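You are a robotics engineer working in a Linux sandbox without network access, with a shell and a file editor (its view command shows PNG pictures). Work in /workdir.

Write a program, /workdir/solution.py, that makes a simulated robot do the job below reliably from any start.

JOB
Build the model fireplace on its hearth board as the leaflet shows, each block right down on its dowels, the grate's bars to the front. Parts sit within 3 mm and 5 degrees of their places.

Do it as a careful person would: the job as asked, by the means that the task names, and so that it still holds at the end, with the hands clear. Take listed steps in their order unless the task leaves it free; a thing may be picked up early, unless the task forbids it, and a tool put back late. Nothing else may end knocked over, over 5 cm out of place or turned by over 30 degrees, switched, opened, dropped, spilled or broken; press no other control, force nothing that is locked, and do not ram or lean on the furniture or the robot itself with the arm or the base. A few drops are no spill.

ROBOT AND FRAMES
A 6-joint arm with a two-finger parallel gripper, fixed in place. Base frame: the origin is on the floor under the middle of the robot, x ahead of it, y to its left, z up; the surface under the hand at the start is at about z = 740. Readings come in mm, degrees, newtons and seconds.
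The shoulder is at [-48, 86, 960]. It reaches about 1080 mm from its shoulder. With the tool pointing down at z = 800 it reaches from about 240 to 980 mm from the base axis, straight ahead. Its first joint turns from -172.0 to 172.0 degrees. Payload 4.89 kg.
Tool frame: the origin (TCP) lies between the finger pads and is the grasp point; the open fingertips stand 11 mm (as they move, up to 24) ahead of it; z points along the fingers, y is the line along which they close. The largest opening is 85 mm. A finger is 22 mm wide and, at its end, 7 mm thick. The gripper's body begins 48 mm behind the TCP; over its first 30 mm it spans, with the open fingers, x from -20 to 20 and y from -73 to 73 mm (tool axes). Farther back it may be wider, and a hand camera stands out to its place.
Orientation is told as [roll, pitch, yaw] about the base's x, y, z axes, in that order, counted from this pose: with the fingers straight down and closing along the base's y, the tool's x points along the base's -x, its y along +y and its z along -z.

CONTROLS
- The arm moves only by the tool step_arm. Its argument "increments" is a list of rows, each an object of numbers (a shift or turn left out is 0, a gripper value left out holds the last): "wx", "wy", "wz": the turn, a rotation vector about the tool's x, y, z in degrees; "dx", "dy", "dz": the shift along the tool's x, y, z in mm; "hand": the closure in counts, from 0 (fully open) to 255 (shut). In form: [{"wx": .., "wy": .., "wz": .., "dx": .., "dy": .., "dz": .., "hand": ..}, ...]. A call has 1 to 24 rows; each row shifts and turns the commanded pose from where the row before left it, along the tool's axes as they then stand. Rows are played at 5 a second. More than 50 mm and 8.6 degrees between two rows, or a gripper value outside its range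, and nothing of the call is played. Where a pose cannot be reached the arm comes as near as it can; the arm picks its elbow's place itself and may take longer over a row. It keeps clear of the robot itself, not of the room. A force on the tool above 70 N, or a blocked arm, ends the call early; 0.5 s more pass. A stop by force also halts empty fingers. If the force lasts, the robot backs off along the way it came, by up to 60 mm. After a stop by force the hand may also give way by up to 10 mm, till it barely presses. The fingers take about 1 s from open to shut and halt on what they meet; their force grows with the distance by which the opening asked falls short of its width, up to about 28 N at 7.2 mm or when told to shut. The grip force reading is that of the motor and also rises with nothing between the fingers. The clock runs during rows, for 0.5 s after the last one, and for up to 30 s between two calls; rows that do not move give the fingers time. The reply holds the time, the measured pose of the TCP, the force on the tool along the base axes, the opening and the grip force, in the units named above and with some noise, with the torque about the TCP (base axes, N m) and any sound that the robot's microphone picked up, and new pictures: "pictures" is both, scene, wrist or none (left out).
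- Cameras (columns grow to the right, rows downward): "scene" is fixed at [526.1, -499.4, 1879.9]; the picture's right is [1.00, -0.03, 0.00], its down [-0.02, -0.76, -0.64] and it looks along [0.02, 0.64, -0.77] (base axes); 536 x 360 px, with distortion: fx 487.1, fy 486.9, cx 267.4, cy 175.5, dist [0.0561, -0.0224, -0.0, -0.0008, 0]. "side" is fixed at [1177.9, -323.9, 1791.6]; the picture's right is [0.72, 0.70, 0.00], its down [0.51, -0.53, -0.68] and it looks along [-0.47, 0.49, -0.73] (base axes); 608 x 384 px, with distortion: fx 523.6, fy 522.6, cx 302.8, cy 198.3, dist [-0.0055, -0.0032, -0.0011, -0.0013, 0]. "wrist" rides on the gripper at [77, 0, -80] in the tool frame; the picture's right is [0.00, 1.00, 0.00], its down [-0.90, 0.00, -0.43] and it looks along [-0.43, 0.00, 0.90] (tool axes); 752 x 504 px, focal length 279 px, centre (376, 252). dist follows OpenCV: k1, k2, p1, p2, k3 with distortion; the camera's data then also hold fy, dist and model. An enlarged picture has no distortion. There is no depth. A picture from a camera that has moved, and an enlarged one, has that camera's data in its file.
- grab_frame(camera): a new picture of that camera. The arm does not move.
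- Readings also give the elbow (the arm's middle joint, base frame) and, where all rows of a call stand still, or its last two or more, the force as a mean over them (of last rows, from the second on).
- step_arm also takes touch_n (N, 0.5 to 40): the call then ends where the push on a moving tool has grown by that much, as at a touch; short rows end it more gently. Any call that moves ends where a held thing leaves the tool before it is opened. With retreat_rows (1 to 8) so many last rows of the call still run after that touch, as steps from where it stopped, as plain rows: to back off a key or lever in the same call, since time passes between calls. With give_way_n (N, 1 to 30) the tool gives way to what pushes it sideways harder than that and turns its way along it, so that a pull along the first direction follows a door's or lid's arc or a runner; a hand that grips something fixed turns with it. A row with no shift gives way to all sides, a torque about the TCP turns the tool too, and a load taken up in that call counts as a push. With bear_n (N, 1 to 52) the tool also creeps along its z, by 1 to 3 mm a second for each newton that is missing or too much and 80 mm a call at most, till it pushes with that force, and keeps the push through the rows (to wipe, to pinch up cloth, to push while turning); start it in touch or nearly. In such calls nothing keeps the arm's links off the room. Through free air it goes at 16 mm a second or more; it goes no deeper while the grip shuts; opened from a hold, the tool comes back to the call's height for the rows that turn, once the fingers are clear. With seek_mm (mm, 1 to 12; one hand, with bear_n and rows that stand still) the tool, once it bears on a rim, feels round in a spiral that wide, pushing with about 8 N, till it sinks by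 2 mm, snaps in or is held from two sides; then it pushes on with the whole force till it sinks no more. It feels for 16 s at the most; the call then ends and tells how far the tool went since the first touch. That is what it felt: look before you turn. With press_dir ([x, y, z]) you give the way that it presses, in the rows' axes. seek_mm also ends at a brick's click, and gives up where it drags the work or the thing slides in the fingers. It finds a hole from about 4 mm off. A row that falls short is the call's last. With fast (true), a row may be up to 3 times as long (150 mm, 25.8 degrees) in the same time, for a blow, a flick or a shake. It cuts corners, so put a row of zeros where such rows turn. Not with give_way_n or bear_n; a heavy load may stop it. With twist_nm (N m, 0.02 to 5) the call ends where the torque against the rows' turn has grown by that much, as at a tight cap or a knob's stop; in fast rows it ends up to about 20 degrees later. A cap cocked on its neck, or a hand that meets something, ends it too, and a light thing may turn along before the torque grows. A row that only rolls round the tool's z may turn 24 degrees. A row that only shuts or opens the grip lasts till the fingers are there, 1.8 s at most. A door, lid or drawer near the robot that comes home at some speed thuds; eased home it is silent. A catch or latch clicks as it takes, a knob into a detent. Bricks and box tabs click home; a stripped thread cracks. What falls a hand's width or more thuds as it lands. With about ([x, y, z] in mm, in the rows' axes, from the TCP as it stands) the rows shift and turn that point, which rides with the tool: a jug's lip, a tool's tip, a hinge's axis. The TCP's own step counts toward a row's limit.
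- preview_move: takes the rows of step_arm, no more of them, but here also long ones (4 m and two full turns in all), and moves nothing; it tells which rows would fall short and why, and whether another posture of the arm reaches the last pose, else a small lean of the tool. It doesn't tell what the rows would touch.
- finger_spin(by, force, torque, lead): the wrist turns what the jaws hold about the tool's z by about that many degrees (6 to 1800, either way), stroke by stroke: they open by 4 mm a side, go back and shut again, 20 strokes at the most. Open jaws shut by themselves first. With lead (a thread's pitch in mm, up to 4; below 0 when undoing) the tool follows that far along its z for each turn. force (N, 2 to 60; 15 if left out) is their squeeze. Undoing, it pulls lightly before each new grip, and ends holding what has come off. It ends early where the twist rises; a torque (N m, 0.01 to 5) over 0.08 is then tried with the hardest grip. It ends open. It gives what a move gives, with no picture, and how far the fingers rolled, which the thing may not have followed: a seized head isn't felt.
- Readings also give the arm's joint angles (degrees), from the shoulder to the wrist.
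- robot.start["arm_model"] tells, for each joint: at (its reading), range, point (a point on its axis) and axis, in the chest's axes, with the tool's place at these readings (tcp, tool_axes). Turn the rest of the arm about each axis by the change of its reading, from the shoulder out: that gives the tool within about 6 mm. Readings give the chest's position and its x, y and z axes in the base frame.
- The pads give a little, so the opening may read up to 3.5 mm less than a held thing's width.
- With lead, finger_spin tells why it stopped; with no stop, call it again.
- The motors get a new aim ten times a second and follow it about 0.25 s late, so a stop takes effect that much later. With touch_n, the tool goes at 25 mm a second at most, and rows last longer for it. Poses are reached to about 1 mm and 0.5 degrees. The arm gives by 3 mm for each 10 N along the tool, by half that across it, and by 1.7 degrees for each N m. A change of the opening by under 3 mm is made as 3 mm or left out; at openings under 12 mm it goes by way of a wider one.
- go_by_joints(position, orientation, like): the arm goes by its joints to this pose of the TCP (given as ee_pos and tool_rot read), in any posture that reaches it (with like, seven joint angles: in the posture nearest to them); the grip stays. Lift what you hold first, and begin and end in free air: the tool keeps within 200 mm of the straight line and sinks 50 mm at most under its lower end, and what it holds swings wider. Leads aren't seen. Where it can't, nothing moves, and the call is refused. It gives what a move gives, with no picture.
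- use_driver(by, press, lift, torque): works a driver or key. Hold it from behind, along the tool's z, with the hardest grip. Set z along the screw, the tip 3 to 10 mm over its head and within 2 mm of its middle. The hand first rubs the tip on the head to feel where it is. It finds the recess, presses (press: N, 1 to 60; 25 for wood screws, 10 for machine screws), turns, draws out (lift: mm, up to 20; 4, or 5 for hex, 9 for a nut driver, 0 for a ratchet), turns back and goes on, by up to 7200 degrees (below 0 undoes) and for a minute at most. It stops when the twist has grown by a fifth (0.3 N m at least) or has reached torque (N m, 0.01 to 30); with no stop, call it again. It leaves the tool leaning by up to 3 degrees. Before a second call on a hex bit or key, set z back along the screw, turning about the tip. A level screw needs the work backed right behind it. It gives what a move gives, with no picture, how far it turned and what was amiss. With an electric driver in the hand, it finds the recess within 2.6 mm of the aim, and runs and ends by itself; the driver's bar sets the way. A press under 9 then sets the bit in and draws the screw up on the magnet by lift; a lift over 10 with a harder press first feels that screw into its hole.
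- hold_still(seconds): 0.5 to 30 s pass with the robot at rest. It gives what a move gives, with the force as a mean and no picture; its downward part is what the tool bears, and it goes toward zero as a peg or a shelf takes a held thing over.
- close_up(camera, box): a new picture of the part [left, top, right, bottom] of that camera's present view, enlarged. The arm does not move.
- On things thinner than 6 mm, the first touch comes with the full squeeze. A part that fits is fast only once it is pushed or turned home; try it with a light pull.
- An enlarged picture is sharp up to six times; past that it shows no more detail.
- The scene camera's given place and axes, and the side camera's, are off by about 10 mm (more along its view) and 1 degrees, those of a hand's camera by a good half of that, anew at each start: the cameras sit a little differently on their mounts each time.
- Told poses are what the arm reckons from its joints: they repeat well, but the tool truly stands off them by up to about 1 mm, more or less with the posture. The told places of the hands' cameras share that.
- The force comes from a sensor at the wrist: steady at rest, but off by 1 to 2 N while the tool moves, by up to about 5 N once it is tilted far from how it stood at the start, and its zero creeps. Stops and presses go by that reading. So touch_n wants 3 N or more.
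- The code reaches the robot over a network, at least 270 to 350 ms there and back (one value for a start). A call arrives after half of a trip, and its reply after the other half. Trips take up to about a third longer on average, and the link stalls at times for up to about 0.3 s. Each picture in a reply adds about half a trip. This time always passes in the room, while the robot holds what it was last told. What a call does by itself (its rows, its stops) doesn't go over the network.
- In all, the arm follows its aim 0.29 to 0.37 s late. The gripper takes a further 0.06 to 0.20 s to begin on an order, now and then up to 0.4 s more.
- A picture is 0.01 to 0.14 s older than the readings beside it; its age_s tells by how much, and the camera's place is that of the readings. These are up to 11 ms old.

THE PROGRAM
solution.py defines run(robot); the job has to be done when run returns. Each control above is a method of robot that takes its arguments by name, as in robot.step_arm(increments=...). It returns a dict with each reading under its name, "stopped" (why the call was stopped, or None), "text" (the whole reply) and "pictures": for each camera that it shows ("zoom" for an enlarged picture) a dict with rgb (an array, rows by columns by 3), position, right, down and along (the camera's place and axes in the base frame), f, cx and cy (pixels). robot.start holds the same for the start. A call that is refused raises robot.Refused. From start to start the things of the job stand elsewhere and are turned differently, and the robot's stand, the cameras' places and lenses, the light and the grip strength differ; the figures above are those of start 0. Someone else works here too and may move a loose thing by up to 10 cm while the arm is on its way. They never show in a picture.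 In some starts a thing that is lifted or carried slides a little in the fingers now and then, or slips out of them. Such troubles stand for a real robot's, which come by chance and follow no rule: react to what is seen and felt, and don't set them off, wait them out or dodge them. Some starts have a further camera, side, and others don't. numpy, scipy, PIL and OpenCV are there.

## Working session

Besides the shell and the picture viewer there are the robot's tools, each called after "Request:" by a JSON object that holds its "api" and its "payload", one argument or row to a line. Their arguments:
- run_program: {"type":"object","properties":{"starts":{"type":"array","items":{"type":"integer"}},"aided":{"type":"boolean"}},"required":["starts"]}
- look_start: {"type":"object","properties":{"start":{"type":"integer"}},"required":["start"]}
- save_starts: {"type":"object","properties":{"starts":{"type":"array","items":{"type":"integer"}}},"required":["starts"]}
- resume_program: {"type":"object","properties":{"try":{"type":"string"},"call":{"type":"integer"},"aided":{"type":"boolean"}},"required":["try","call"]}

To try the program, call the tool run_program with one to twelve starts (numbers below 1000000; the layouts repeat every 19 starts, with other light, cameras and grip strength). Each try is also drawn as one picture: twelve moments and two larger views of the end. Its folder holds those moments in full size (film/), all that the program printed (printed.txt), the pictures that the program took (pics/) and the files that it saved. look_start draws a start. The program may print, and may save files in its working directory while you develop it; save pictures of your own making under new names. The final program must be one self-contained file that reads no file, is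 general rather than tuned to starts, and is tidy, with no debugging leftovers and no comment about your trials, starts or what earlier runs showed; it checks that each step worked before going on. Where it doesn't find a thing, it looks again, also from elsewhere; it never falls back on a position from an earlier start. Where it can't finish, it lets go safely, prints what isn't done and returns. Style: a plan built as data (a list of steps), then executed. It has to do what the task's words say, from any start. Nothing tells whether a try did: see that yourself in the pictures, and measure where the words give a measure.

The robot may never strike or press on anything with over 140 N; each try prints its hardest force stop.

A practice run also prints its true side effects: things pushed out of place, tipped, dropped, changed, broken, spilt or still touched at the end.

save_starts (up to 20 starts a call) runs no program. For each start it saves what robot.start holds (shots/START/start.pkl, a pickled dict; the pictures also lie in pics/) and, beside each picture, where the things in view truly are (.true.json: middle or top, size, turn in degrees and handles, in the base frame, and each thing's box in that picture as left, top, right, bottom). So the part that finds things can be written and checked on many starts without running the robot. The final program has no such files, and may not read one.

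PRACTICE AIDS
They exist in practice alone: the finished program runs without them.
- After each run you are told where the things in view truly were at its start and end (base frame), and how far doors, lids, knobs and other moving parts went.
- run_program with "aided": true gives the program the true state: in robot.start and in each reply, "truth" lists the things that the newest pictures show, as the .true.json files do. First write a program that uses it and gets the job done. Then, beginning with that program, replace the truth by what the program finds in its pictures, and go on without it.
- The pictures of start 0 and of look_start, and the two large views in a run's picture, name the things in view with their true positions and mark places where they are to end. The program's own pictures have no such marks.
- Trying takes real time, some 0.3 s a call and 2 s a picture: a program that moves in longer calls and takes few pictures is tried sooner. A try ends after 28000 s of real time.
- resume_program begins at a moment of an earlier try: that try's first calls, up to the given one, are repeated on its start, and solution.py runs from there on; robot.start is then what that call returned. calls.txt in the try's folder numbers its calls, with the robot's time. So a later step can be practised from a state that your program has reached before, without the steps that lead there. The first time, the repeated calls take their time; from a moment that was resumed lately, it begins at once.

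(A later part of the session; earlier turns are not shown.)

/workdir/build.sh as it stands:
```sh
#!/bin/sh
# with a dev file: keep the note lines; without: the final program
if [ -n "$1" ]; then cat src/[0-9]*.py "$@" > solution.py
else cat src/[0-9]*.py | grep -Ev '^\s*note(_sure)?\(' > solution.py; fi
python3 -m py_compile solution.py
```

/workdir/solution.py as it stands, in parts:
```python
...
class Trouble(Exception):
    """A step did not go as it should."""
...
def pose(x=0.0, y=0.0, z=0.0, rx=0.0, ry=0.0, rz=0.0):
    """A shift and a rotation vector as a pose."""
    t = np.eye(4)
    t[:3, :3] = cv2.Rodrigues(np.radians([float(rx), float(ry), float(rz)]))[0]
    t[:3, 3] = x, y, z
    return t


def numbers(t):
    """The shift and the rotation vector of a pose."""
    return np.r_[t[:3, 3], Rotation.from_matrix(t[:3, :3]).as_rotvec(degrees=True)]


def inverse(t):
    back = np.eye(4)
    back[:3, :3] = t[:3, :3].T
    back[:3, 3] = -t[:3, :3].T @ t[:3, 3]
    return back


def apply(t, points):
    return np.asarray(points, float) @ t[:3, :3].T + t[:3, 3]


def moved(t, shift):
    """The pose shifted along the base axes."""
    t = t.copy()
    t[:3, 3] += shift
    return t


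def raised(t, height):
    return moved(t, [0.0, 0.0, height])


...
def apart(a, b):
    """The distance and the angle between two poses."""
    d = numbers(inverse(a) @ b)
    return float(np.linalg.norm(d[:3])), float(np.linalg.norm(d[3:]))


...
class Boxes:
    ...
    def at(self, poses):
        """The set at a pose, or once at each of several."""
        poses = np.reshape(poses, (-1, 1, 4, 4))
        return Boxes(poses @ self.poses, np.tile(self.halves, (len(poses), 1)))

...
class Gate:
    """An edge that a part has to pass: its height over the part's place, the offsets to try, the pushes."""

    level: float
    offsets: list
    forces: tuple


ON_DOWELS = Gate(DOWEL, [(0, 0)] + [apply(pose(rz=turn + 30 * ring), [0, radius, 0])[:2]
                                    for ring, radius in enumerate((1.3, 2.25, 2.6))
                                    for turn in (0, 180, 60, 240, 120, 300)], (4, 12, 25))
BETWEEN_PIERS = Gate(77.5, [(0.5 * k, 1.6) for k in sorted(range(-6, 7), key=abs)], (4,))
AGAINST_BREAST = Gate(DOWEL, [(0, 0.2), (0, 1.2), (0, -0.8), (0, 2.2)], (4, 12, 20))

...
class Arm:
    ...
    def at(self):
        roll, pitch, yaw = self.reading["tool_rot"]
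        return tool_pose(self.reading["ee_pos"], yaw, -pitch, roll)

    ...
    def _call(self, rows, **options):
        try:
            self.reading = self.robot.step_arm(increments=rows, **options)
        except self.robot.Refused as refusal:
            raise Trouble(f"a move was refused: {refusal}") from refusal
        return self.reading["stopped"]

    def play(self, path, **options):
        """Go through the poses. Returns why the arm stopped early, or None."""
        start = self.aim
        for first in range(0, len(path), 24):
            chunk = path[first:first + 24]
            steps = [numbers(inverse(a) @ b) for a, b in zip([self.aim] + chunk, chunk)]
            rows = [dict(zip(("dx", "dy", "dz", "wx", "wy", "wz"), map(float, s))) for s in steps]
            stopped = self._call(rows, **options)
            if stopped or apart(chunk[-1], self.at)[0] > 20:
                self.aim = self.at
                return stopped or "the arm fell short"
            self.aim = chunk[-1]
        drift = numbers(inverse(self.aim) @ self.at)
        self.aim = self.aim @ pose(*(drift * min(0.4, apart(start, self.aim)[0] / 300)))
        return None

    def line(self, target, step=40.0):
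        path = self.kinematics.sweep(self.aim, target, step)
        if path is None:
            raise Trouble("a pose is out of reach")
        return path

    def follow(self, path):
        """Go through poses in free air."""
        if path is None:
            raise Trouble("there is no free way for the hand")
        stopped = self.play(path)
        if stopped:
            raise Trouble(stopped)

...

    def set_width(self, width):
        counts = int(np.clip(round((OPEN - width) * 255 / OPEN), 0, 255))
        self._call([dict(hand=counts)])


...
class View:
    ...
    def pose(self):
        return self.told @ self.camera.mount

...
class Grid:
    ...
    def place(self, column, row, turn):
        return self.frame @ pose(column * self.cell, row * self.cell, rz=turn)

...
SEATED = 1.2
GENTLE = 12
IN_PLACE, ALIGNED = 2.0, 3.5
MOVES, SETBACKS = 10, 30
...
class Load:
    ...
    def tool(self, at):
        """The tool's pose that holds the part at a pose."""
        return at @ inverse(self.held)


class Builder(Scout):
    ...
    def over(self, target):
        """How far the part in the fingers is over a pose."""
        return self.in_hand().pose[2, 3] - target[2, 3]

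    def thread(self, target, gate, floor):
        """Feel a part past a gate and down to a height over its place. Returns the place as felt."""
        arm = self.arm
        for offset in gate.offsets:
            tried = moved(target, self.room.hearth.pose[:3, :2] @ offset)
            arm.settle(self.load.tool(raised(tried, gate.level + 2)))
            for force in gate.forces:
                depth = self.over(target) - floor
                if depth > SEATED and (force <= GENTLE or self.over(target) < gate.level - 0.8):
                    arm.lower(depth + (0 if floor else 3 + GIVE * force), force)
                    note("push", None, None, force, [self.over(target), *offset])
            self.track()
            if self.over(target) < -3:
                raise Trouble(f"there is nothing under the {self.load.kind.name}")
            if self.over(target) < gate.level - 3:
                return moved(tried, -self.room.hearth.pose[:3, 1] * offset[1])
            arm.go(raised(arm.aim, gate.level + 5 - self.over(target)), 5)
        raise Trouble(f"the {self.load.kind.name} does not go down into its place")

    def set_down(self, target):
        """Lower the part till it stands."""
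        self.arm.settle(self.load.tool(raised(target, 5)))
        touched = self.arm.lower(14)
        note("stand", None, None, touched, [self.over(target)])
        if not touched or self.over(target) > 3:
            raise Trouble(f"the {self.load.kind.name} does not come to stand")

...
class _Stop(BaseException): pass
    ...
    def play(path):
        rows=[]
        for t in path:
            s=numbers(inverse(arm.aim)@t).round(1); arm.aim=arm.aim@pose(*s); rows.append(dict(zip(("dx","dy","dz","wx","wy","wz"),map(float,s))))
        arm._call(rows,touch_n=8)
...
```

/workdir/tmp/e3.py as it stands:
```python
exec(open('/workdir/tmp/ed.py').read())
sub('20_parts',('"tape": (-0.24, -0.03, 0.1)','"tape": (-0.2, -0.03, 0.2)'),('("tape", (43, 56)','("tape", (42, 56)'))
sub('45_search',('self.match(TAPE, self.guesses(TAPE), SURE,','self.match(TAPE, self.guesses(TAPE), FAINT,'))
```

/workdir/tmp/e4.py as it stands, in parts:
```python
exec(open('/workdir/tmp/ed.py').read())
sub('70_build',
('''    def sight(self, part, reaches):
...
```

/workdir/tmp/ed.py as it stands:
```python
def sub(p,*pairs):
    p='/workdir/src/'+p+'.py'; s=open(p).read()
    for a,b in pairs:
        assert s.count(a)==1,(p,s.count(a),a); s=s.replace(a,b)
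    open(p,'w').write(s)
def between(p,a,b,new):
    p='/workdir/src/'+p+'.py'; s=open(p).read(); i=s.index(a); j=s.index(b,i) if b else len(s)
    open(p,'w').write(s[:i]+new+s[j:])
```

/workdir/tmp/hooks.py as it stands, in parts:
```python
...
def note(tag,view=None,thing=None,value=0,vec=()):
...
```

```bash
cd /workdir && cat src/50_room.py src/60_scout.py
```

```text
# ---------------------------------------------------------------- ways through the room

OVER_LOOSE_PARTS = 125.0
CARRY_STEP = 25.0
WAYPOINTS = [(0.1, 0), (0.35, 0), (0.35, 0.5), (0.35, 1), (0.6, 0.6), (0.6, 1), (0.8, 1)]


class Room:
    """What is known to stand where, and the ways of the hand through it."""

    def __init__(self, kinematics):
        self.kinematics = kinematics
        self.table = self.walls = self.hearth = None
        self.fixtures, self.loose = [], []

    def changed(self, without, added=()):
        """The room as it would be with one loose part gone and others come."""
        room = copy.copy(self)
        room.loose = [t for t in self.loose if t is not without] + list(added)
        return room

    def things(self, *without):
        known = [self.table, self.walls, self.hearth] + self.fixtures + self.loose
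        return [t for t in known if t is not None and t not in without]

    def obstacles(self, *without, berth=0.0):
        return Boxes.joined([t.boxes.grown(t.kind.margin + berth * t.kind.berth)
                             for t in self.things(*without)])

    def inside(self, points):
        """How far points lie within the table's edges."""
        local = apply(inverse(self.table.pose), points)
        return (self.table.kind.body[1, :2] - np.abs(local[..., :2])).min(-1)

    def on_hearth(self, part):
        """Whether a loose part lies over the slab, or over what is built on it."""
        return part.boxes.lifts(SLAB.boxes.at(self.hearth.pose).grown(5)).max() > -np.inf

    def clearance(self, path, shape, obstacles):
        """The least room round the arm and a shape in the tool's frame, over some poses."""
        links = [self.kinematics.links(t) for t in path]
        if None in links:
            return -np.inf
        return Boxes.joined(links + [shape.at(path)]).gap(obstacles)

    def hover(self, at, shape):
        """How far the tool has to rise from a pose to be free to travel; None if it can't."""
        links = self.kinematics.links(at)
        for berth in (1, 0.5) if links else ():
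            obstacles = self.obstacles(berth=berth)
            height = max(Boxes.joined([links, shape.at(at)]).lifts(obstacles).max() + 2, 0) + 15 * (1 - berth)
            if height < 200 and self.clearance([raised(at, height)], shape, obstacles) > 0:
                return height
        return None

    def detours(self, a, b, floor):
        """Ways from a to b as lists of poses that keep over a height: low and straight ones first."""
        front = -self.table.pose[:3, 1]

        def lifted(t, height, back):
            inward = -unit(t[:3, 3] * [1, 1, 0])
            t = moved(t, front * back + [0, 0, max(height - t[2, 3], 0)])
            shifts = (moved(t, inward * pull) for pull in range(0, 200, 20))
            return next((s for s in shifts if self.kinematics.posture(s)), t)

        if min(a[2, 3], b[2, 3]) > floor or apart(a, b)[0] < 130:
            yield [b]
        level = max(a[2, 3], b[2, 3], floor)
        options = itertools.product((0, 30, 60, 100, 150, 210, 280), (0, 50, 110, 180))
        for up, back in sorted(options, key=lambda o: o[0] + 1.2 * o[1]):
            yield [lifted(a, level + up, 0), lifted(a, level + up, back),
                   lifted(b, level + up, back), lifted(b, level + up, 0), b]
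            if back:
                yield [lifted(a, level + up, back), lifted(b, level + up, back), b]

    def route(self, a, b, shape):
        """A free path from a to b, high enough to pass a part that has been moved unseen; None if there is none."""
        for berth in (1, 0.5):
            obstacles = self.obstacles(berth=berth)
            least = min(0, *(self.clearance([t], shape, obstacles) for t in (a, b))) - 0.5
            for stops in self.detours(a, b, self.table.pose[2, 3] + OVER_LOOSE_PARTS):
                path = []
                for first, last in zip([a] + stops, stops):
                    leg = self.kinematics.sweep(first, last, step=35) if first is not last else []
                    if leg is None or self.clearance([first] + leg, shape, obstacles) < max(least, -15 * berth):
                        break
                    path += leg
                else:
                    return path
        return None

    @staticmethod
    def skims(ends, shape, obstacles):
        """Ways by one waypoint, each as low as the shape can pass, as rows for tool_poses."""
        share = np.linspace(0, 1, 16)[:, None]
        length = np.linalg.norm(ends[1, :2] - ends[0, :2])
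        ahead = unit(ends[1, :2] - ends[0, :2] + 1e-6)
        for (along, turned_by), aside in itertools.product(WAYPOINTS, range(-200, 201, 40)):
            via = np.r_[ends[0, :2] + along * length * ahead + aside * ahead[::-1] * [-1, 1],
                        (ends[0] + turned_by * (ends[1] - ends[0]))[2:]]
            stops = np.vstack([ends[0] + share * (via - ends[0]), via + share[1:] * (ends[1] - via)])
            lifts = shape.at(tool_poses(stops)).lifts(obstacles).reshape(len(stops), -1).max(1)
            needed = np.pad(stops[:, 2] + lifts + 2, 1, mode="edge")
            needed = np.max([needed[:-2], needed[1:-1], needed[2:]], axis=0)
            stops[:, 2] = np.maximum(needed, ends[:, 2].min() - 40)
            if stops[:, 2].max() < ends[:, 2].max() + 200:
                yield np.vstack([ends[0], stops, ends[1]])
                stops[len(share):, 2] = np.maximum(stops[len(share):, 2], ends[1, 2])
                yield np.vstack([ends[0], stops, ends[1]])

    def risk(self, stops, load):
        """What harm a part would do by falling, summed along a way."""
        middles = (stops[1:] + stops[:-1]) / 2
        boxes = load.at(tool_poses(middles))
        centres = boxes.poses[:, :3, 3].reshape(len(middles), -1, 3).mean(1)
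        harm = 1 + (centres[:, 2] - self.table.pose[2, 3]) / 40 + np.clip(70 - self.inside(centres), 0, 70) / 3
        for things, weight in [(self.loose + self.fixtures, 6), ([self.hearth], 4)]:
            if things:
                below = boxes.grown(12).lifts(Boxes.joined([t.boxes for t in things])) > -np.inf
                harm += weight * below.reshape(len(middles), -1).any(1)
        return harm @ self.kinematics.rows(stops, CARRY_STEP)

    def carry(self, a, b, hand, load):
        """A path for a held part that keeps low, and over the bare table where it can."""
        shape, ends = Boxes.joined([hand, load, CAMERA_HOUSING]), self.kinematics.span(a, b)
        ways = [(self.risk(stops, load) / berth ** 0.5, stops, berth) for berth in (1, 0.5)
                for stops in self.skims(ends, shape, self.obstacles(berth=berth))]
        for _, stops, berth in sorted(ways, key=lambda way: way[0]):
            path = self.kinematics.through(stops, CARRY_STEP)
            if path and self.clearance(path[1:], shape, self.obstacles(berth=0.4 * berth)) > 0:
                return path
        return self.route(a, b, shape)


# ---------------------------------------------------------------- grasps

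GRIP_PLAY, RELEASE_PLAY = 10, 7
WIDEST = 78.0
PAD = np.array([(x, 0, -z) for x in np.linspace(-10, 10, 9) for z in np.linspace(1, 25, 11)])
TILTS = [0] + [sign * tilt for tilt in (10, 20, 29, 37, 45, 53, 61) for sign in (1, -1)]
MAKESHIFT = 12.0


@dataclass
class Grasp:
    """The tool's pose in a part's frame. If the hand leans as it grips, the part tips into line with it."""

    tool: np.ndarray
    width: float
    cost: float
    lean: float = 0.0

    def hand(self, play=0):
        return hand_shape(round(self.width), min(round(self.width) + play, round(OPEN))).boxes

    def taking(self, part):
        return part.pose @ self.tool @ pose(z=11) @ pose(rx=self.lean) @ pose(z=-11)


@dataclass
class Move:
    """How a part is taken, where it is put down, and how high the hand hovers at each end."""

    part: Thing
    grasp: Grasp
    target: np.ndarray
    lift: float
    drop: float
    cost: float


def pinches(part, axis, turn):
    """The ways to take a part across one of its axes."""
    kind, at = part.kind, part.pose @ pose(rz=turn)
    width, across = kind.size[axis], at[:3, axis]
    if width > WIDEST or abs(across[2]) > 0.6:
        return
    frame = pose(*part.middle, rz=heading(across) - 90) @ pose(rx=np.degrees(np.arcsin(across[2])))
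    half = apply(inverse(frame) @ at, corners(kind.body)).max(0)
    pitch, edge = (8, 9) if part.upright else (np.clip(half[0] / 4, 3, 8), -2)
    reach = max(int((half[0] - edge) // pitch), 0)
    lows = {max(2.2, 2 * half[2] - bite) - half[2] for bite in (26, 18, 12, 8)}
    leans = (0, 6, -6, 11, -11) if half[2] > 3 * half[1] else (0,)
    to_part, to_body = inverse(part.pose) @ frame, inverse(at) @ frame
    for side, tilt in itertools.product((0, 180), TILTS):
        slant = tool_pose((0, 0, 11 * abs(np.sin(np.radians(tilt)))), side, tilt)
        for along, low in itertools.product(pitch * np.arange(-reach, reach + 1), lows):
            tip = moved(slant, [along, 0, low])
            pad = apply(to_body @ tip, PAD)
            touching = ((pad > kind.body[0]) & (pad < kind.body[1])).all(1)
            if touching.mean() > (0.18 if part.upright else 0.12):
                lever = abs(apply(tip, PAD[touching])[:, 0].mean())
                end_in_sight = half[0] - along * (-1 if side else 1) < 95
                cost = touching.mean() ** -0.5 + lever / 25 + abs(tilt) / 20 + (tilt / 40) ** 2
                for lean in leans:
                    yield Grasp(to_part @ tip @ pose(z=-tip_length(width)), width,
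                                cost + abs(lean) / 5 + 0.5 * (not end_in_sight), lean)


def by_dowels(part):
    """The ways to take the lintel by its two dowels, where the hand can't get across it."""
    for side, tilt in itertools.product((90, -90), TILTS):
        height = part.kind.size[2] + 0.4 + 11 * abs(np.sin(np.radians(tilt)))
        corner = 11 * np.sign(tilt) * np.cos(np.radians(tilt))
        tip = pose(rz=side) @ tool_pose((corner, 0, height), 0, tilt)
        yield Grasp(tip @ pose(z=-tip_length(33)), 33, MAKESHIFT + abs(tilt) / 20)


def grasps(part):
    """The ways to take a part as it stands, the firmest first."""
    turns = (0, 30, 60) if part.kind.round and part.upright else (0,)
    found = [g for turn in turns for axis in range(3) for g in pinches(part, axis, turn)]
    if part.kind is LINTEL and part.upright:
        found += by_dowels(part)
    return sorted(found, key=lambda g: g.cost)


def hanging(kind, held):
    """Boxes round a part in the fingers, with room for it to slide down in them."""
    return kind.boxes.at([held, pose(z=min(kind.size[2] / 4, 12)) @ held])


def over_table(room, poses, hand):
    """Which of the tool's poses point down enough, and keep the hand off the table."""
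    boxes = Boxes.joined([hand, CAMERA_HOUSING]).at(poses)
    lowest = boxes.poses[:, 2, 3] - (np.abs(boxes.poses[:, 2, :3]) * boxes.halves).sum(1)
    return (poses[:, 2, 2] < -0.45) & (lowest.reshape(len(poses), -1).min(1) > room.table.pose[2, 3] + 2)


def approach(room, part, at, grasp, play):
    """The cost and the height of a straight way down to a part; None if there is none."""
    hand = grasp.hand(play)
    if not over_table(room, at[None], hand)[0] or not room.kinematics.posture(at):
        return None
    obstacles = room.obstacles(room.table)
    if room.clearance([at], hand, obstacles) < 1.2:
        return None
    laden = Boxes.joined([hand, hanging(part.kind, inverse(grasp.tool))])
    heights = [room.hover(at, laden), room.changed(None, [part]).hover(at, hand)]
    if None in heights:
        return None
    gap = room.clearance([raised(at, h) for h in np.arange(9, max(heights), 15)], hand, obstacles)
    return (5 / min(gap, 14), max(heights)) if gap >= 1.2 else None


def plan_move(room, part, targets, limit=np.inf):
    """The best way to take a part and put it at one of the targets, given with their costs."""
    best, rest = None, room.changed(part)
    ends = np.reshape([t for _, t in targets], (-1, 4, 4))
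    for grasp in grasps(part) if targets else []:
        if grasp.cost + 0.7 >= (best.cost if best else limit):
            break
        at = grasp.taking(part)
        fingers = hand_shape(round(grasp.width) + 2, round(grasp.width) + GRIP_PLAY).boxes
        usable = list(itertools.compress(targets, over_table(room, ends @ grasp.tool, grasp.hand(RELEASE_PLAY))))
        way = [raised(part.pose @ grasp.tool, height) for height in (0, 10, 20, 30)]
        if not usable or not room.kinematics.posture(at) or fingers.at(way).gap(part.boxes) <= 0:
            continue
        pick = approach(rest, part, at, grasp, GRIP_PLAY)
        for extra, target in usable if pick else []:
            twist = np.ptp(room.kinematics.span(at, target @ grasp.tool)[:, 3]) / 400
            cost, least = grasp.cost + pick[0] + extra + twist, best.cost if best else limit
            put = cost + 0.35 < least and approach(rest, Thing(part.kind, target), target @ grasp.tool,
                                                   grasp, RELEASE_PLAY)
            if put and cost + put[0] < least:
                best = Move(part, grasp, target, pick[1], put[1], cost + put[0])
    return best


def turns_to_go(kind, at):
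    """How many quarter turns in the fingers it takes to stand a part up."""
    if abs(at[2, 2]) > 0.7:
        return 0 if at[2, 2] > 0 else 2
    return 1 if kind.size[int(abs(at[2, 0]) > 0.7)] <= WIDEST else 2


def spots(room, part, rests, count=6):
    """Roomy places all over the table for a part to lie in given ways, with their costs; near ones first."""
    grid = apply(room.table.pose, [(x, y, 0) for x in range(-560, 561, 30) for y in range(-180, 181, 30)])
    reach = np.linalg.norm(grid - room.kinematics.origin, axis=1)
    grid = grid[(reach > 430) & (reach < 850) & (room.inside(grid) > 70)]
    obstacles, found = room.obstacles(part, room.table), []
    for rest, turn in itertools.product(rests, range(-135, 181, 45)):
        targets = [moved(pose(rz=turn) @ rest, point) for point in grid]
        gaps = np.array([part.kind.boxes.at(t).gap(obstacles, 90) for t in targets])
        costs = np.linalg.norm(grid - part.middle, axis=1) / 250 + 30 / np.maximum(gaps, 1) + abs(turn) / 250
        costs[gaps < 20] = np.inf
        for _ in range(count):
            best = costs.argmin()
            if np.isfinite(costs[best]):
                found.append((costs[best], targets[best]))
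            costs[np.linalg.norm(grid - grid[best], axis=1) < 100] = np.inf
    return sorted(found, key=lambda f: f[0])


def plan_next(room, part, places):
    """The move that brings a part to one of its places or, as it lies, a quarter turn nearer upright."""
    if part.upright:
        return plan_move(room, part, places, MAKESHIFT)
    better = [rest for rest in part.kind.all_rests if np.abs(rest[2, :3]).max() > 0.999
              and turns_to_go(part.kind, rest) < max(turns_to_go(part.kind, part.pose), 1)]
    return plan_move(room, part, spots(room, part, better))


def plan_aside(room, part, places):
    """The move that takes a part out of the way, onto the table."""
    return plan_next(room, part, []) or plan_move(room, part, spots(room, part, [lying(part.kind, part.pose)]))


def plan_shift(room, part, places):
    """The move that lays a part somewhere else, as it is, so that its next move can be made."""
    for cost, target in spots(room, part, [lying(part.kind, part.pose)], 5):
        move = plan_move(room, part, [(cost, target)])
        there = Thing(part.kind, target)
        if move and plan_next(room.changed(part, [there]), there, places):
            return move
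    return None


# ---------------------------------------------------------------- looking round

TABLE_TOP = 740.0
OVERHEAD = 345.0
PLUMB = -11.0
BIG_FIRST = [PANEL, BREAST, PIER, WIDE, SLIM, LINTEL, COPING, RACK, GRATE, POT]


class Scout:
    """Moves the hand through free air, takes pictures, and keeps the room up to date."""

    def __init__(self, robot):
        self.robot, self.arm, self.camera = robot, Arm(robot), Camera()
        self.room = Room(self.arm.kinematics)
        self.frame = np.array(robot.start["pictures"]["wrist"]["rgb"].shape[1::-1])
        self.lens = self.rig = self.handled = None
        self.done, self.rounds, self.calibrated, self.fresh = [], 0, False, False

    def hand(self):
        return hand_shape(round(self.arm.width), round(self.arm.width))

    def shape(self):
        return self.hand().boxes

    def travel(self, target):
        self.arm.follow(self.room.route(self.arm.aim, target, self.shape()))

    def picture(self, middle=(0.5, 0.5), share=1.0):
        size = self.frame * np.clip(share, 0.2, 1)
        corner = np.clip(self.frame * middle - size / 2, 0, self.frame - size)
        part = [int(v) for v in np.r_[corner, corner + size]]
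        return self.robot.close_up(camera="wrist", box=part)["pictures"]["zoom"]

    def look(self, points=None):
        """A view of the given points, or else of all that lies before the fingers."""
        middle, share = (0.5, 0.0), 2 / 3
        if points is not None:
            self.lens.told = self.arm.at @ self.rig
            pixels = np.clip(self.lens.pixels(points) / self.frame, 0, 1)
            middle, share = (pixels.min(0) + pixels.max(0)) / 2, np.ptp(pixels, axis=0).max() + 0.1
        return View(self.camera, self.picture(middle, share), Thing(self.hand(), self.arm.at))

    def visit(self, poses):
        """Go to the first of the poses that is free; False if none is."""
        room, shape = self.room, self.shape()
        for at in poses:
            path = room.clearance([at], shape, room.obstacles(berth=1)) > 0 and room.route(self.arm.aim, at, shape)
            if path:
                self.arm.follow(path)
                return True
        return False

    def facing(self, point, yaw, pitch=0, roll=0, distance=220):
        """Poses from which the camera faces a point, nearest first; yaw counts from the table's back."""
        slant = tool_pose((0, 0, 0), heading(self.room.table.pose[:, 1]) + yaw, pitch, roll)
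        return [moved(slant, point - apply(slant, CAMERA + np.array([-0.2, 0, 0.98]) * (distance + more)))
                for more in (0, 30, 60, 100, 150)]

    def overview(self):
        """Pictures from high up, in a fan before the robot."""
        pictures = []
        self.arm.go(raised(self.arm.aim, TABLE_TOP + OVERHEAD + 15 - self.arm.aim[2, 3]))
        bearings = (0, 30, 60) if heading(self.arm.aim[:, 3]) < 30 else (60, 30, 0)
        for bearing in bearings:
            place = apply(pose(rz=bearing), [560, 0, TABLE_TOP + OVERHEAD + 15])
            self.arm.go(tool_pose(place, bearing))
            pictures.append((self.picture(), self.arm.at))
        self.camera.learn_wood([p for p, _ in pictures])
        views = [View(self.camera, p, Thing(self.hand(), at)) for p, at in pictures]
        self.lens, self.rig = copy.copy(views[-1]), inverse(self.arm.at) @ views[-1].told
        return views

    def scan(self):
        """Views from high up, all along the table."""
        table, views = self.room.table, []
        stations = [(-0.38, -0.1, 1), (-0.27, 0.2, 1), (-0.15, -0.1, 1), (0, 0, 1), (0, 0, -1),
                    (0.14, -0.1, -1), (0.27, 0.2, -1), (0.38, 0, -1)]
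        for along, back, side in stations:
            at = table.pose @ tool_pose([along * table.kind.size[0], back * table.kind.size[1], OVERHEAD],
                                        90 + 90 * side)
            inward = -unit(at[:3, 3] * [1, 1, 0])
            poses = [moved(at, inward * pull) for pull in range(0, 300, 15)]
            if self.visit(t for t in poses if self.arm.kinematics.posture(moved(t, -12 * inward))):
                if self.arm.width > 3:
                    self.arm.set_width(0)
                views.append(self.look())
        return views

    def inspect(self, point):
        """Close views of a point from all round, from other sides in each round."""
        views = []
        for side in np.arange(-135, 180, 90) + 30 * (self.rounds % 3 - 1):
            ways = [way for slant in (35, 25, 12) for way in
                    [(side, PLUMB + slant, 0), (side + 90, PLUMB, -slant), (side - 90, PLUMB, slant)]]
            if self.visit(t for way in ways for t in self.facing(point, *way, distance=190)[:3]):
                views.append(self.look(point + corners(box(-70, 70, -70, 70, 0, 60))))
        return views

    def settle_in(self):
        """Find the table and the hearth, and calibrate the camera on the hearth."""
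        room = self.room
        self.camera.mount, room.hearth, room.fixtures = np.eye(4), None, []
        wide = self.overview()
        room.table, room.walls = find_table(wide, TABLE_TOP)
        views = self.scan()
        room.hearth, _ = calibrate(self.camera, wide + views, find_hearth(wide + views, room.table, HEARTH),
                                   [room.table], 1e-3)
        room.table, room.walls = find_table(views, TABLE_TOP)
        self.survey(wide + views, [])
        close = []
        for yaw, pitch, roll in [(0, 0, -20), (-80, 0, 0), (0, 22, 0), (0, -10, 0), (80, 0, 0), (0, 0, 20)]:
            if self.visit(self.facing(raised(room.hearth.pose, SLAB_TOP)[:3, 3], yaw, pitch, roll)):
                close.append(self.look())
        room.hearth, sure = calibrate(self.camera, wide + views + close, room.hearth, [room.table], 3)
        note("calibrated", None, None, sure, [10 * support(outlines([v], room.hearth, [room.table], 1.5), room.hearth, 0.9) for v in wide + views + close])
        if sure < SURE or len(close) < 3:
            raise Trouble("the camera could not be calibrated")
        room.table, room.walls = find_table(views, room.hearth.pose[2, 3])
        self.calibrated = True
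        return wide + views

    def adopt(self, survey):
        room, found = self.room, survey.known[3:]
        room.loose = [t for t in found if t.kind in BIG_FIRST]
        room.fixtures = [t for t in found if t.kind not in BIG_FIRST] + survey.clutter()
        note("survey", survey.views, None, len(room.loose), [10 * t.sure for t in found])

    def survey(self, views, kinds):
        """Find the parts that stand upright on the table, and what else is there."""
        room = self.room
        survey = Survey(views, [room.table, room.walls, room.hearth],
                        [t for t in room.loose + room.fixtures + [self.handled] if t and t.upright])
        survey.find_fixtures()
        for kind in sorted(kinds, key=BIG_FIRST.index):
            survey.match(kind, survey.guesses(kind), CLEAR)
        self.adopt(survey)
        return survey

    def search(self, survey, missing, last):
        """Look closely for parts that lie in any way, nearest first to where one was last known."""
        hearth, visited = self.room.hearth.middle, []
        places = [survey.grid.outline(blob)[0][:3, 3] for blob in survey.leftovers(1)[:5]]
        places += [survey.locate(kind, near) for kind in missing for near in (last, hearth)]
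        for place in sorted(places, key=lambda place: np.hypot(*(place - last)[:2])):
            if missing and all(np.hypot(*(place - other)[:2]) > 35 for other in visited):
                visited.append(place)
                place = np.r_[place[:2], ground(survey.known[:1] + survey.known[2:], [place])]
                survey.add(self.inspect(place))
                for kind in list(missing):
                    survey.propose(kind, place)
                    if survey.match(kind, [], CLEAR, 5):
                        missing.remove(kind)
        for kind in missing:
            survey.match(kind, [], FAINT, 5)
        self.adopt(survey)

    def take_stock(self, kinds):
        """Find everything on the table anew. What has been handled or knocked over may lie in any way."""
        room = self.room
        doubtful = {t for t in room.loose if not t.upright} | ({self.handled} - {None})
        if self.calibrated:
            views = self.scan()
            guess = find_hearth(views, room.table, hearth_with(self.done))
            room.hearth, _ = fit(best_views(views, guess.middle, 4), guess, [room.table])
        else:
            views = self.settle_in()
        survey = self.survey(views, (Counter(kinds) - Counter(t.kind for t in doubtful)).elements())
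        missing = (Counter(kinds) - Counter(t.kind for t in room.loose)).elements()
        if len(room.loose) < len(kinds):
            self.search(survey, sorted(missing, key=BIG_FIRST.index), (self.handled or room.hearth).middle)
        self.fresh, self.rounds = True, self.rounds + 1

    def look_out(self, at):
        """From high over a pose, make sure that nothing has been moved since the last survey."""
        poses = (raised(at, self.room.table.pose[2, 3] + height - at[2, 3]) for height in range(260, 120, -20))
        fresh, self.fresh = self.fresh, False
        if self.visit(poses):
            view = View(self.camera, self.picture(), Thing(self.hand(), self.arm.at))
            strange = cv2.morphologyEx(view.unexplained(self.room.things()), cv2.MORPH_OPEN, disc(9))
            note("lookout", view, self.room.hearth, strange.sum(), [b.sum() for b in blobs(strange, 20)])
            if blobs(strange, 100) and not fresh:
                raise Trouble("something has been moved")
```

```bash
cd /workdir && cat tmp/hooks.py tmp/h_drop.py tmp/sum.py tmp/ed.py; cat tmp/h_fine.py
```

```text
import pickle, time, traceback, io, sys
_log=open('log.txt','w'); _n=[0]
_View_init=View.__init__
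def _vi(self,camera,picture,hand=None):
    _View_init(self,camera,picture,hand); self.picture=picture; self.w=round(_B.arm.width)
View.__init__=_vi
def note_sure(t,s): t.sure=s
def _pack(v):
    p={k:v.picture[k] for k in('position','right','down','along','f','cx','cy')}
    p['jpg']=cv2.imencode('.png',v.picture['rgb'])[1]
    return p,(v.w,v.hand.pose)
def note(tag,view=None,thing=None,value=0,vec=()):
    _n[0]+=1
    tr=''
    if thing is not None and _B.truth and tag!='lookout':
        pts=thing.kind.points if thing.kind.name!='hearth board' else HEARTH.points
        mid=apply(thing.pose,(pts.min(0)+pts.max(0))/2)
        c=[t for t in _B.truth if t['name'].endswith(thing.kind.name)]
        if c:
            t=min(c,key=lambda t:np.linalg.norm(t['centre']-mid))
            tr='true-est(tool) %s yaw %.0f tilt %s'%(np.round((t['centre']-mid)@_B.arm.at[:3,:3],1).tolist(),(t['yaw']-heading(thing.pose[:,0])+90)%180-90,t['tilt'])
    print(f'{_n[0]:3d} c{_B.calls if _B else 0} {tag:10s} {float(value):.2f}',np.round(np.array(vec,float),1).tolist(),tr,file=_log,flush=True)
    if tag.startswith('TROUBLE'): print('c%d'%_B.calls,tag[8:70])
    if view is not None and len(view if isinstance(view,list) else [0]):
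        vs=view if isinstance(view,list) else [view]; cam=vs[0].camera
        pickle.dump(dict(views=[_pack(v) for v in vs],kind=thing and thing.kind.name,pose=thing and thing.pose,mount=cam.mount,zoom=cam.zoom,wood=cam.wood,hearth=_B.room.hearth.pose,done=[s.name for s in _B.done],truth=_B.truth,
            clutter=[(s.own,s.frame) for t in _B.room.fixtures if t.kind.name=='clutter' for s in t.kind.solids],
            things=[(t.kind.name,t.pose,t.kind.size) for t in _B.room.things()]),open(f'n{_n[0]:03d}_{tag}.pkl','wb'))
_B=None
_bi=Builder.__init__
def _merge(new):
    T=_B.truth=list(_B.truth or []); fresh=[]
    for t in new:
        same=[x for x in T if x['name']==t['name'] and not any(x is f for f in fresh)]
        full=len([x for x in T if x['name']==t['name']])>=(2 if t['name'] in('log rack','brick pier') else 1)
        if same:
            x=min(same,key=lambda x:np.linalg.norm(np.subtract(x['centre'],t['centre'])))
            if full or np.linalg.norm(np.subtract(x['centre'],t['centre']))<12: T[:]=[y for y in T if y is not x]
        T.append(t); fresh.append(t)
class _Count:
    def __init__(s,r): s.r=r
    def __getattr__(s,k):
        v=getattr(s.r,k)
        if k in('step_arm','close_up','grab_frame','hold_still'):
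            def f(**kw):
                _B.calls+=1; out=v(**kw)
                if out.get('truth'): _merge(out['truth'])
                if out.get('stopped') and 'as much as was asked' not in out['stopped']: print('    stop c%d:'%_B.calls,out['stopped'][:110],np.round(numbers(inverse(_B.room.hearth.pose)@_B.in_hand().pose)[:3]) if _B.load else '',file=_log,flush=True)
                return out
            return f
        return v
def _binit(self,robot,plan):
    global _B; _B=self; self.calls=0; self.truth=None; _bi(self,_Count(robot),plan)
Builder.__init__=_binit
_run=run
def run(robot):
    t0=time.time()
    if 'arm_model' in robot.start: pickle.dump({k:robot.start[k] for k in('arm_model','chest position','ee_pos')},open('start.pkl','wb'))
    try: _run(robot)
    except Exception: traceback.print_exc(file=_log); _log.flush(); print('EXC',sys.exc_info()[1])
    print('calls',_B.calls,'t',_B.arm.reading['time_s'],'real',round(time.time()-t0))
class _Stop(BaseException): pass
_rng=None; _dropped=set(); _last=[None]
_carry=Builder.carry
def _carry2(self,target,height):
    global _rng
    if _rng is None: _rng=np.random.default_rng(int(abs(self.robot.start['ee_pos'][0]*1000+self.robot.start['ee_pos'][1]*10))+SEED)
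    n=len(self.done); load=self.load
    if n in _dropped or _rng.random()>CHANCE[n]: _dropped.add(n); return _carry(self,target,height)
    _dropped.add(n)
    path=self.room.carry(self.arm.aim,raised(load.tool(target),height),load.grasp.hand(),hanging(load.kind,load.held))
    k=int(_rng.integers(0,len(path))); first=max(0,k-16); self.arm.follow(path[:first]); chunk=path[first:k+3]
    rows=[dict(zip(("dx","dy","dz","wx","wy","wz"),map(float,numbers(inverse(a)@b)))) for a,b in zip([self.arm.aim]+chunk,chunk)]
    rows[k-first]['hand']=int(max(0,(OPEN-load.grasp.width-14)*3))
    self.arm._call(rows); self.arm.aim=self.arm.at; self.arm.set_width(0)
    note('DROPPED %s row %d/%d'%(load.kind.name,k,len(path)),None,None,0,numbers(inverse(self.room.hearth.pose)@path[k]@load.held)[:3]); _last[0]=load.kind
    raise Trouble('let fall')
Builder.carry=_carry2
_stock=Builder.take_stock; _lost=[0]
def _stock2(self,kinds):
    _stock(self,kinds)
    lost=Counter(kinds)-Counter(t.kind for t in self.room.loose)
    known=self.room.loose+[Thing(s.kind,self.places(s)[0]) for s in self.done]
    for k in set(lost)|({_last[0]} if _last[0] else set()):
        for t in _B.truth:
            if t['name'].endswith(k.name):
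                near=min([np.linalg.norm(p.middle-t['centre']) for p in known if p.kind is k],default=999)
                note('LANDED '+k.name,None,None,near,[*apply(inverse(self.room.hearth.pose),t['centre']),t['tilt']])
                if k in lost and near>15:
                    _lost[0]+=1
                    if _lost[0]==3: note('lost',self.inspect(np.array(t['centre']))+self.scan(),Thing(k,pose(*t['centre']))); print('LOST',k.name); raise _Stop
    if not lost: _lost[0]=0
    _last[0]=None
Builder.take_stock=_stock2
_run0=_run
def _run(robot):
    try: _run0(robot)
    except _Stop: pass
SEED=1; CHANCE=[.25,.2,.2,.35,.35,.35,.6,.5,.5,.5,.6,.6]
import sys,re
for d in sys.argv[1:]:
    print('==',d); line=''
    for l in open(d+'/log.txt'):
        m=re.match(r'\s*(\d+) c(\d+) (.*?) +(-?[\d.]+) (\[.*?\])(.*)',l)
        if not m:
            if 'stop' in l or 'Error' in l: line+=' !'+l.strip()[:110].replace('the held thing left the tool','LEFT')
            continue
        n,c,tag,val,vec,tr=m.groups(); vec=eval(vec); val=float(val); tr=tr.replace('true-est(tool)','').replace('yaw','y').replace('tilt','t').replace(', ',' ')
        e=[float(x) for x in re.findall(r'-?[\d.]+',tr)]
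        if tag=='held':
            if any(vec) or val<.4 or (e and max(map(abs,e[:3]))>1.5): line+=f' held#{n} {val} ({vec[0]} {vec[2]} {vec[4]}){tr}'
        elif tag=='push': line+=f' p{val:.0f}:{vec[0]}'+(f'@{vec[1]},{vec[2]}' if any(vec[1:]) else '')
        elif tag=='stand': line+=f' stand {vec[0]}'
        elif tag=='press': line+=f' PRESS{val:.0f} {vec}'
        elif tag=='hearth':
            if max(map(abs,vec))>1 or val<0.45: line+=f' HEARTH#{n} {val} {vec[:2]}'
        elif tag=='pre':
            if val<0.7: line+=f' PRE#{n} {val}'
        elif tag=='placed':
            if val<0.6 or max(map(abs,vec))>1.5: line+=f' PLACED#{n} {val} {vec[:2]+vec[5:]}'
        elif tag=='lookout':
            if val>0: line+=f' LOOK#{n} {vec}'
        elif tag=='survey':
            line+=f' S#{n}:{val:.0f}/{min(vec+[10])}'
        elif tag=='calibrated': line+=f' cal {val} {min(vec[-6:])}'
        elif tag.startswith('TROUBLE'): line+=' '+tag[:50]
        elif tag.startswith('=='): print(line); line=f'c{c} {tag[3:15]}'+('' if val else ' (shift)')
        elif tag not in('grip','gripped'): line+=f' {tag}#{n} {val} {vec}'
    print(line)
def sub(p,*pairs):
    p='/workdir/src/'+p+'.py'; s=open(p).read()
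    for a,b in pairs:
        assert s.count(a)==1,(p,s.count(a),a); s=s.replace(a,b)
    open(p,'w').write(s)
def between(p,a,b,new):
    p='/workdir/src/'+p+'.py'; s=open(p).read(); i=s.index(a); j=s.index(b,i) if b else len(s)
    open(p,'w').write(s[:i]+new+s[j:])
class _Stop(BaseException): pass
def _build(self):
    self.record(self.done+[PLAN[5]]); self.fresh=True
    self.carry_out(PLAN[6])
Builder.build=_build
def _thread(self,target,gate,floor):
    arm=self.arm; H=self.room.hearth.pose.copy(); P=lambda *a:print(*a,file=_log,flush=True)
    for key,v in [('dz',-.04),('dz',-.14),('dz',-.16),('wz',.04),('wz',.14),('wz',-.16),('wz',-.014)]:
        b=arm.at; arm._call([{key:v}]*24); P(key,v,'expect',round(24*v,2),numbers(inverse(b)@arm.at).round(2))
    arm.aim=arm.at
    def play(path):
        rows=[]
        for t in path:
            s=numbers(inverse(arm.aim)@t).round(1); arm.aim=arm.aim@pose(*s); rows.append(dict(zip(("dx","dy","dz","wx","wy","wz"),map(float,s))))
        arm._call(rows,touch_n=8)
    point=self.load.held[:3,3]
    for mode in ('shift','tip'):
        for x,y in [(0,0),(.5,0),(-.5,0),(1,0),(-1,0),(0,1.3),(0,-1.3),(1.1,.7),(-1.1,.7)]:
            goal=self.load.tool(moved(raised(target,gate.level+12),H[:3,:2]@[x,y])); play(arm.line(raised(goal,4),5)); path=arm.line(goal,3); errs=[]
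            for k in range(7):
                play(path); e=apply(goal,point)-apply(arm.at,point); errs.append(np.round(e@H[:3,:2],1).tolist())
                if np.hypot(*e[:2])<0.3: break
                if mode=='shift': path=[moved(arm.aim,0.7*e*[1,1,0])]
                else:
                    w=apply(arm.aim,[0,0,-arm.kinematics.tool]); r=apply(arm.at,point)-w
                    path=[pose(*w,*np.degrees(np.cross(r,e*[1,1,0])/(r@r)))@pose(*-w)@arm.aim]
            play(arm.line(raised(arm.aim,-4),0.3)); e=apply(goal,point)-apply(arm.at,point)
            P(mode,errs,'-> down',np.round(e@H[:3,:3],1).tolist(),'rot',numbers(inverse(goal)@arm.at)[3:].round(1))
    raise _Stop
Builder.thread=_thread
_run0=_run
def _run(robot):
    try: _run0(robot)
    except _Stop: pass
```

```bash
cd /workdir && cp -r src tmp/src_ctx7 && cat > tmp/e5.py <<'EOF'
import sys; sys.path.insert(0,'/workdir/tmp')
from ed import *
between('30_arm','    def play(self, path','    def line(self','''    def play(self, path, **options):
        """Go through the poses. Returns why the arm stopped early, or None."""
        start = self.aim
        for first in range(0, len(path), 24):
            aim, rows = self.aim, []
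            for target in path[first:first + 24]:
                row = numbers(inverse(aim) @ target).round(1)
                aim = aim @ pose(*row)
                rows.append(dict(zip(("dx", "dy", "dz", "wx", "wy", "wz"), row.tolist())))
            stopped = self._call(rows, **options)
            if stopped or apart(aim, self.at)[0] > 20:
                self.aim = self.at
                return stopped or "the arm fell short"
            self.aim = aim
        drift = numbers(inverse(self.aim) @ self.at)
        self.aim = self.aim @ pose(*(drift * min(0.4, apart(start, self.aim)[0] / 300)))
        return None

''')
between('30_arm','    def follow(self','    def set_width','''    def follow(self, path, **options):
        """Go through poses in free air."""
        if path is None:
            raise Trouble("there is no free way for the hand")
        stopped = self.play(path, **options)
        if stopped:
            raise Trouble(stopped)

    def go(self, target, step=40.0):
        self.follow(self.line(target, step))

    def lower(self, depth, force=4.0, step=1.0):
        """Go straight down till the push has grown by a force. Returns whether it did."""
        start, before = self.aim, self.at
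        stopped = self.play(self.line(raised(start, -depth), step), touch_n=force)
        sunk = before[2, 3] - self.at[2, 3]
        if stopped:
            self.aim = raised(start, -sunk)
        elif sunk < depth - 1.5:
            self.go(raised(start, -sunk))
        return bool(stopped)

    def settle(self, target, point):
        """Come down to a pose and, making up for the play in the joints, set a held point right over its place."""
        self.follow(self.line(raised(target, 2), 3), touch_n=8)
        self.follow([self.aim @ inverse(self.at) @ target], touch_n=8)
        for _ in range(6):
            error = (apply(target, point) - apply(self.at, point)) * [1, 1, 0]
            note("settle", None, None, np.linalg.norm(error), numbers(inverse(self.at) @ target))
            if np.linalg.norm(error) < 0.4:
                return
            self.follow([moved(self.aim, 0.7 * error)], touch_n=8)

''')
sub('20_parts',('''    """An edge that a part has to pass: its height over the part's place, the offsets to try, the pushes."""

    level: float
    offsets: list
    forces: tuple
''','''    """An edge that a part has to pass: its height over the part's place, the offsets to try, the pushes.

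    A rounded edge leads the part in under a push of up to nudge.
    """

    level: float
    offsets: list
    forces: tuple
    nudge: float = 12.0
'''),('120, 300)], (4, 12, 25))','120, 300)], (12, 25))'),('key=abs)], (4,))','key=abs)], (4,), nudge=0.0)'),('(4, 12, 20))','(12, 20))'))
sub('70_build',('GENTLE = 12\n',''),
('''            arm.settle(self.load.tool(raised(tried, gate.level + 2)))
''','''            self.hold_at(raised(tried, gate.level + 2))
            arm.lower(6, 3, step=0.3)
            note("push", None, None, 3, [self.over(target), *offset])
'''),('force <= GENTLE','force <= gate.nudge'),
('self.arm.settle(self.load.tool(raised(target, 5)))','self.hold_at(raised(target, 5))'),
('''    def thread(self''','''    def hold_at(self, target):
        self.arm.settle(self.load.tool(target), self.load.held[:3, 3])

    def thread(self'''))
EOF
python3 tmp/e5.py && python3 - <<'EOF'
import re
p='/workdir/tmp/sum.py'; s=open(p).read()
s=s.replace("if val<0.6 or max(map(abs,vec))>1.5: line+=f' PLACED","if val<0.6 or max(map(abs,vec[:6]))>1.5: line+=f' PLACED")
s=s.replace("        elif tag=='stand':","        elif tag=='settle': line+='.' if val>=0.4 else ':'\n        elif tag=='stand':")
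open(p,'w').write(s)
EOF
./build.sh tmp/hooks.py && grep -n "def settle" -A14 solution.py | head -30
```

```text
609:    def settle(self, target, point):
610-        """Come down to a pose and, making up for the play in the joints, set a held point right over its place."""
611-        self.follow(self.line(raised(target, 2), 3), touch_n=8)
612-        self.follow([self.aim @ inverse(self.at) @ target], touch_n=8)
613-        for _ in range(6):
614-            error = (apply(target, point) - apply(self.at, point)) * [1, 1, 0]
615-            note("settle", None, None, np.linalg.norm(error), numbers(inverse(self.at) @ target))
616-            if np.linalg.norm(error) < 0.4:
617-                return
618-            self.follow([moved(self.aim, 0.7 * error)], touch_n=8)
619-
620-    def set_width(self, width):
621-        counts = int(np.clip(round((OPEN - width) * 255 / OPEN), 0, 255))
622-        self._call([dict(hand=counts)])
623-
--
1673:    def settle_in(self):
1674-        """Find the table and the hearth, and calibrate the camera on the hearth."""
1675-        room = self.room
1676-        self.camera.mount, room.hearth, room.fixtures = np.eye(4), None, []
1677-        wide = self.overview()
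1678-        room.table, room.walls = find_table(wide, TABLE_TOP)
1679-        views = self.scan()
1680-        room.hearth, _ = calibrate(self.camera, wide + views, find_hearth(wide + views, room.table, HEARTH),
1681-                                   [room.table], 1e-3)
1682-        room.table, room.walls = find_table(views, TABLE_TOP)
1683-        self.survey(wide + views, [])
1684-        close = []
1685-        for yaw, pitch, roll in [(0, 0, -20), (-80, 0, 0), (0, 22, 0), (0, -10, 0), (80, 0, 0), (0, 0, 20)]:
1686-            if self.visit(self.facing(raised(room.hearth.pose, SLAB_TOP)[:3, 3], yaw, pitch, roll)):
```

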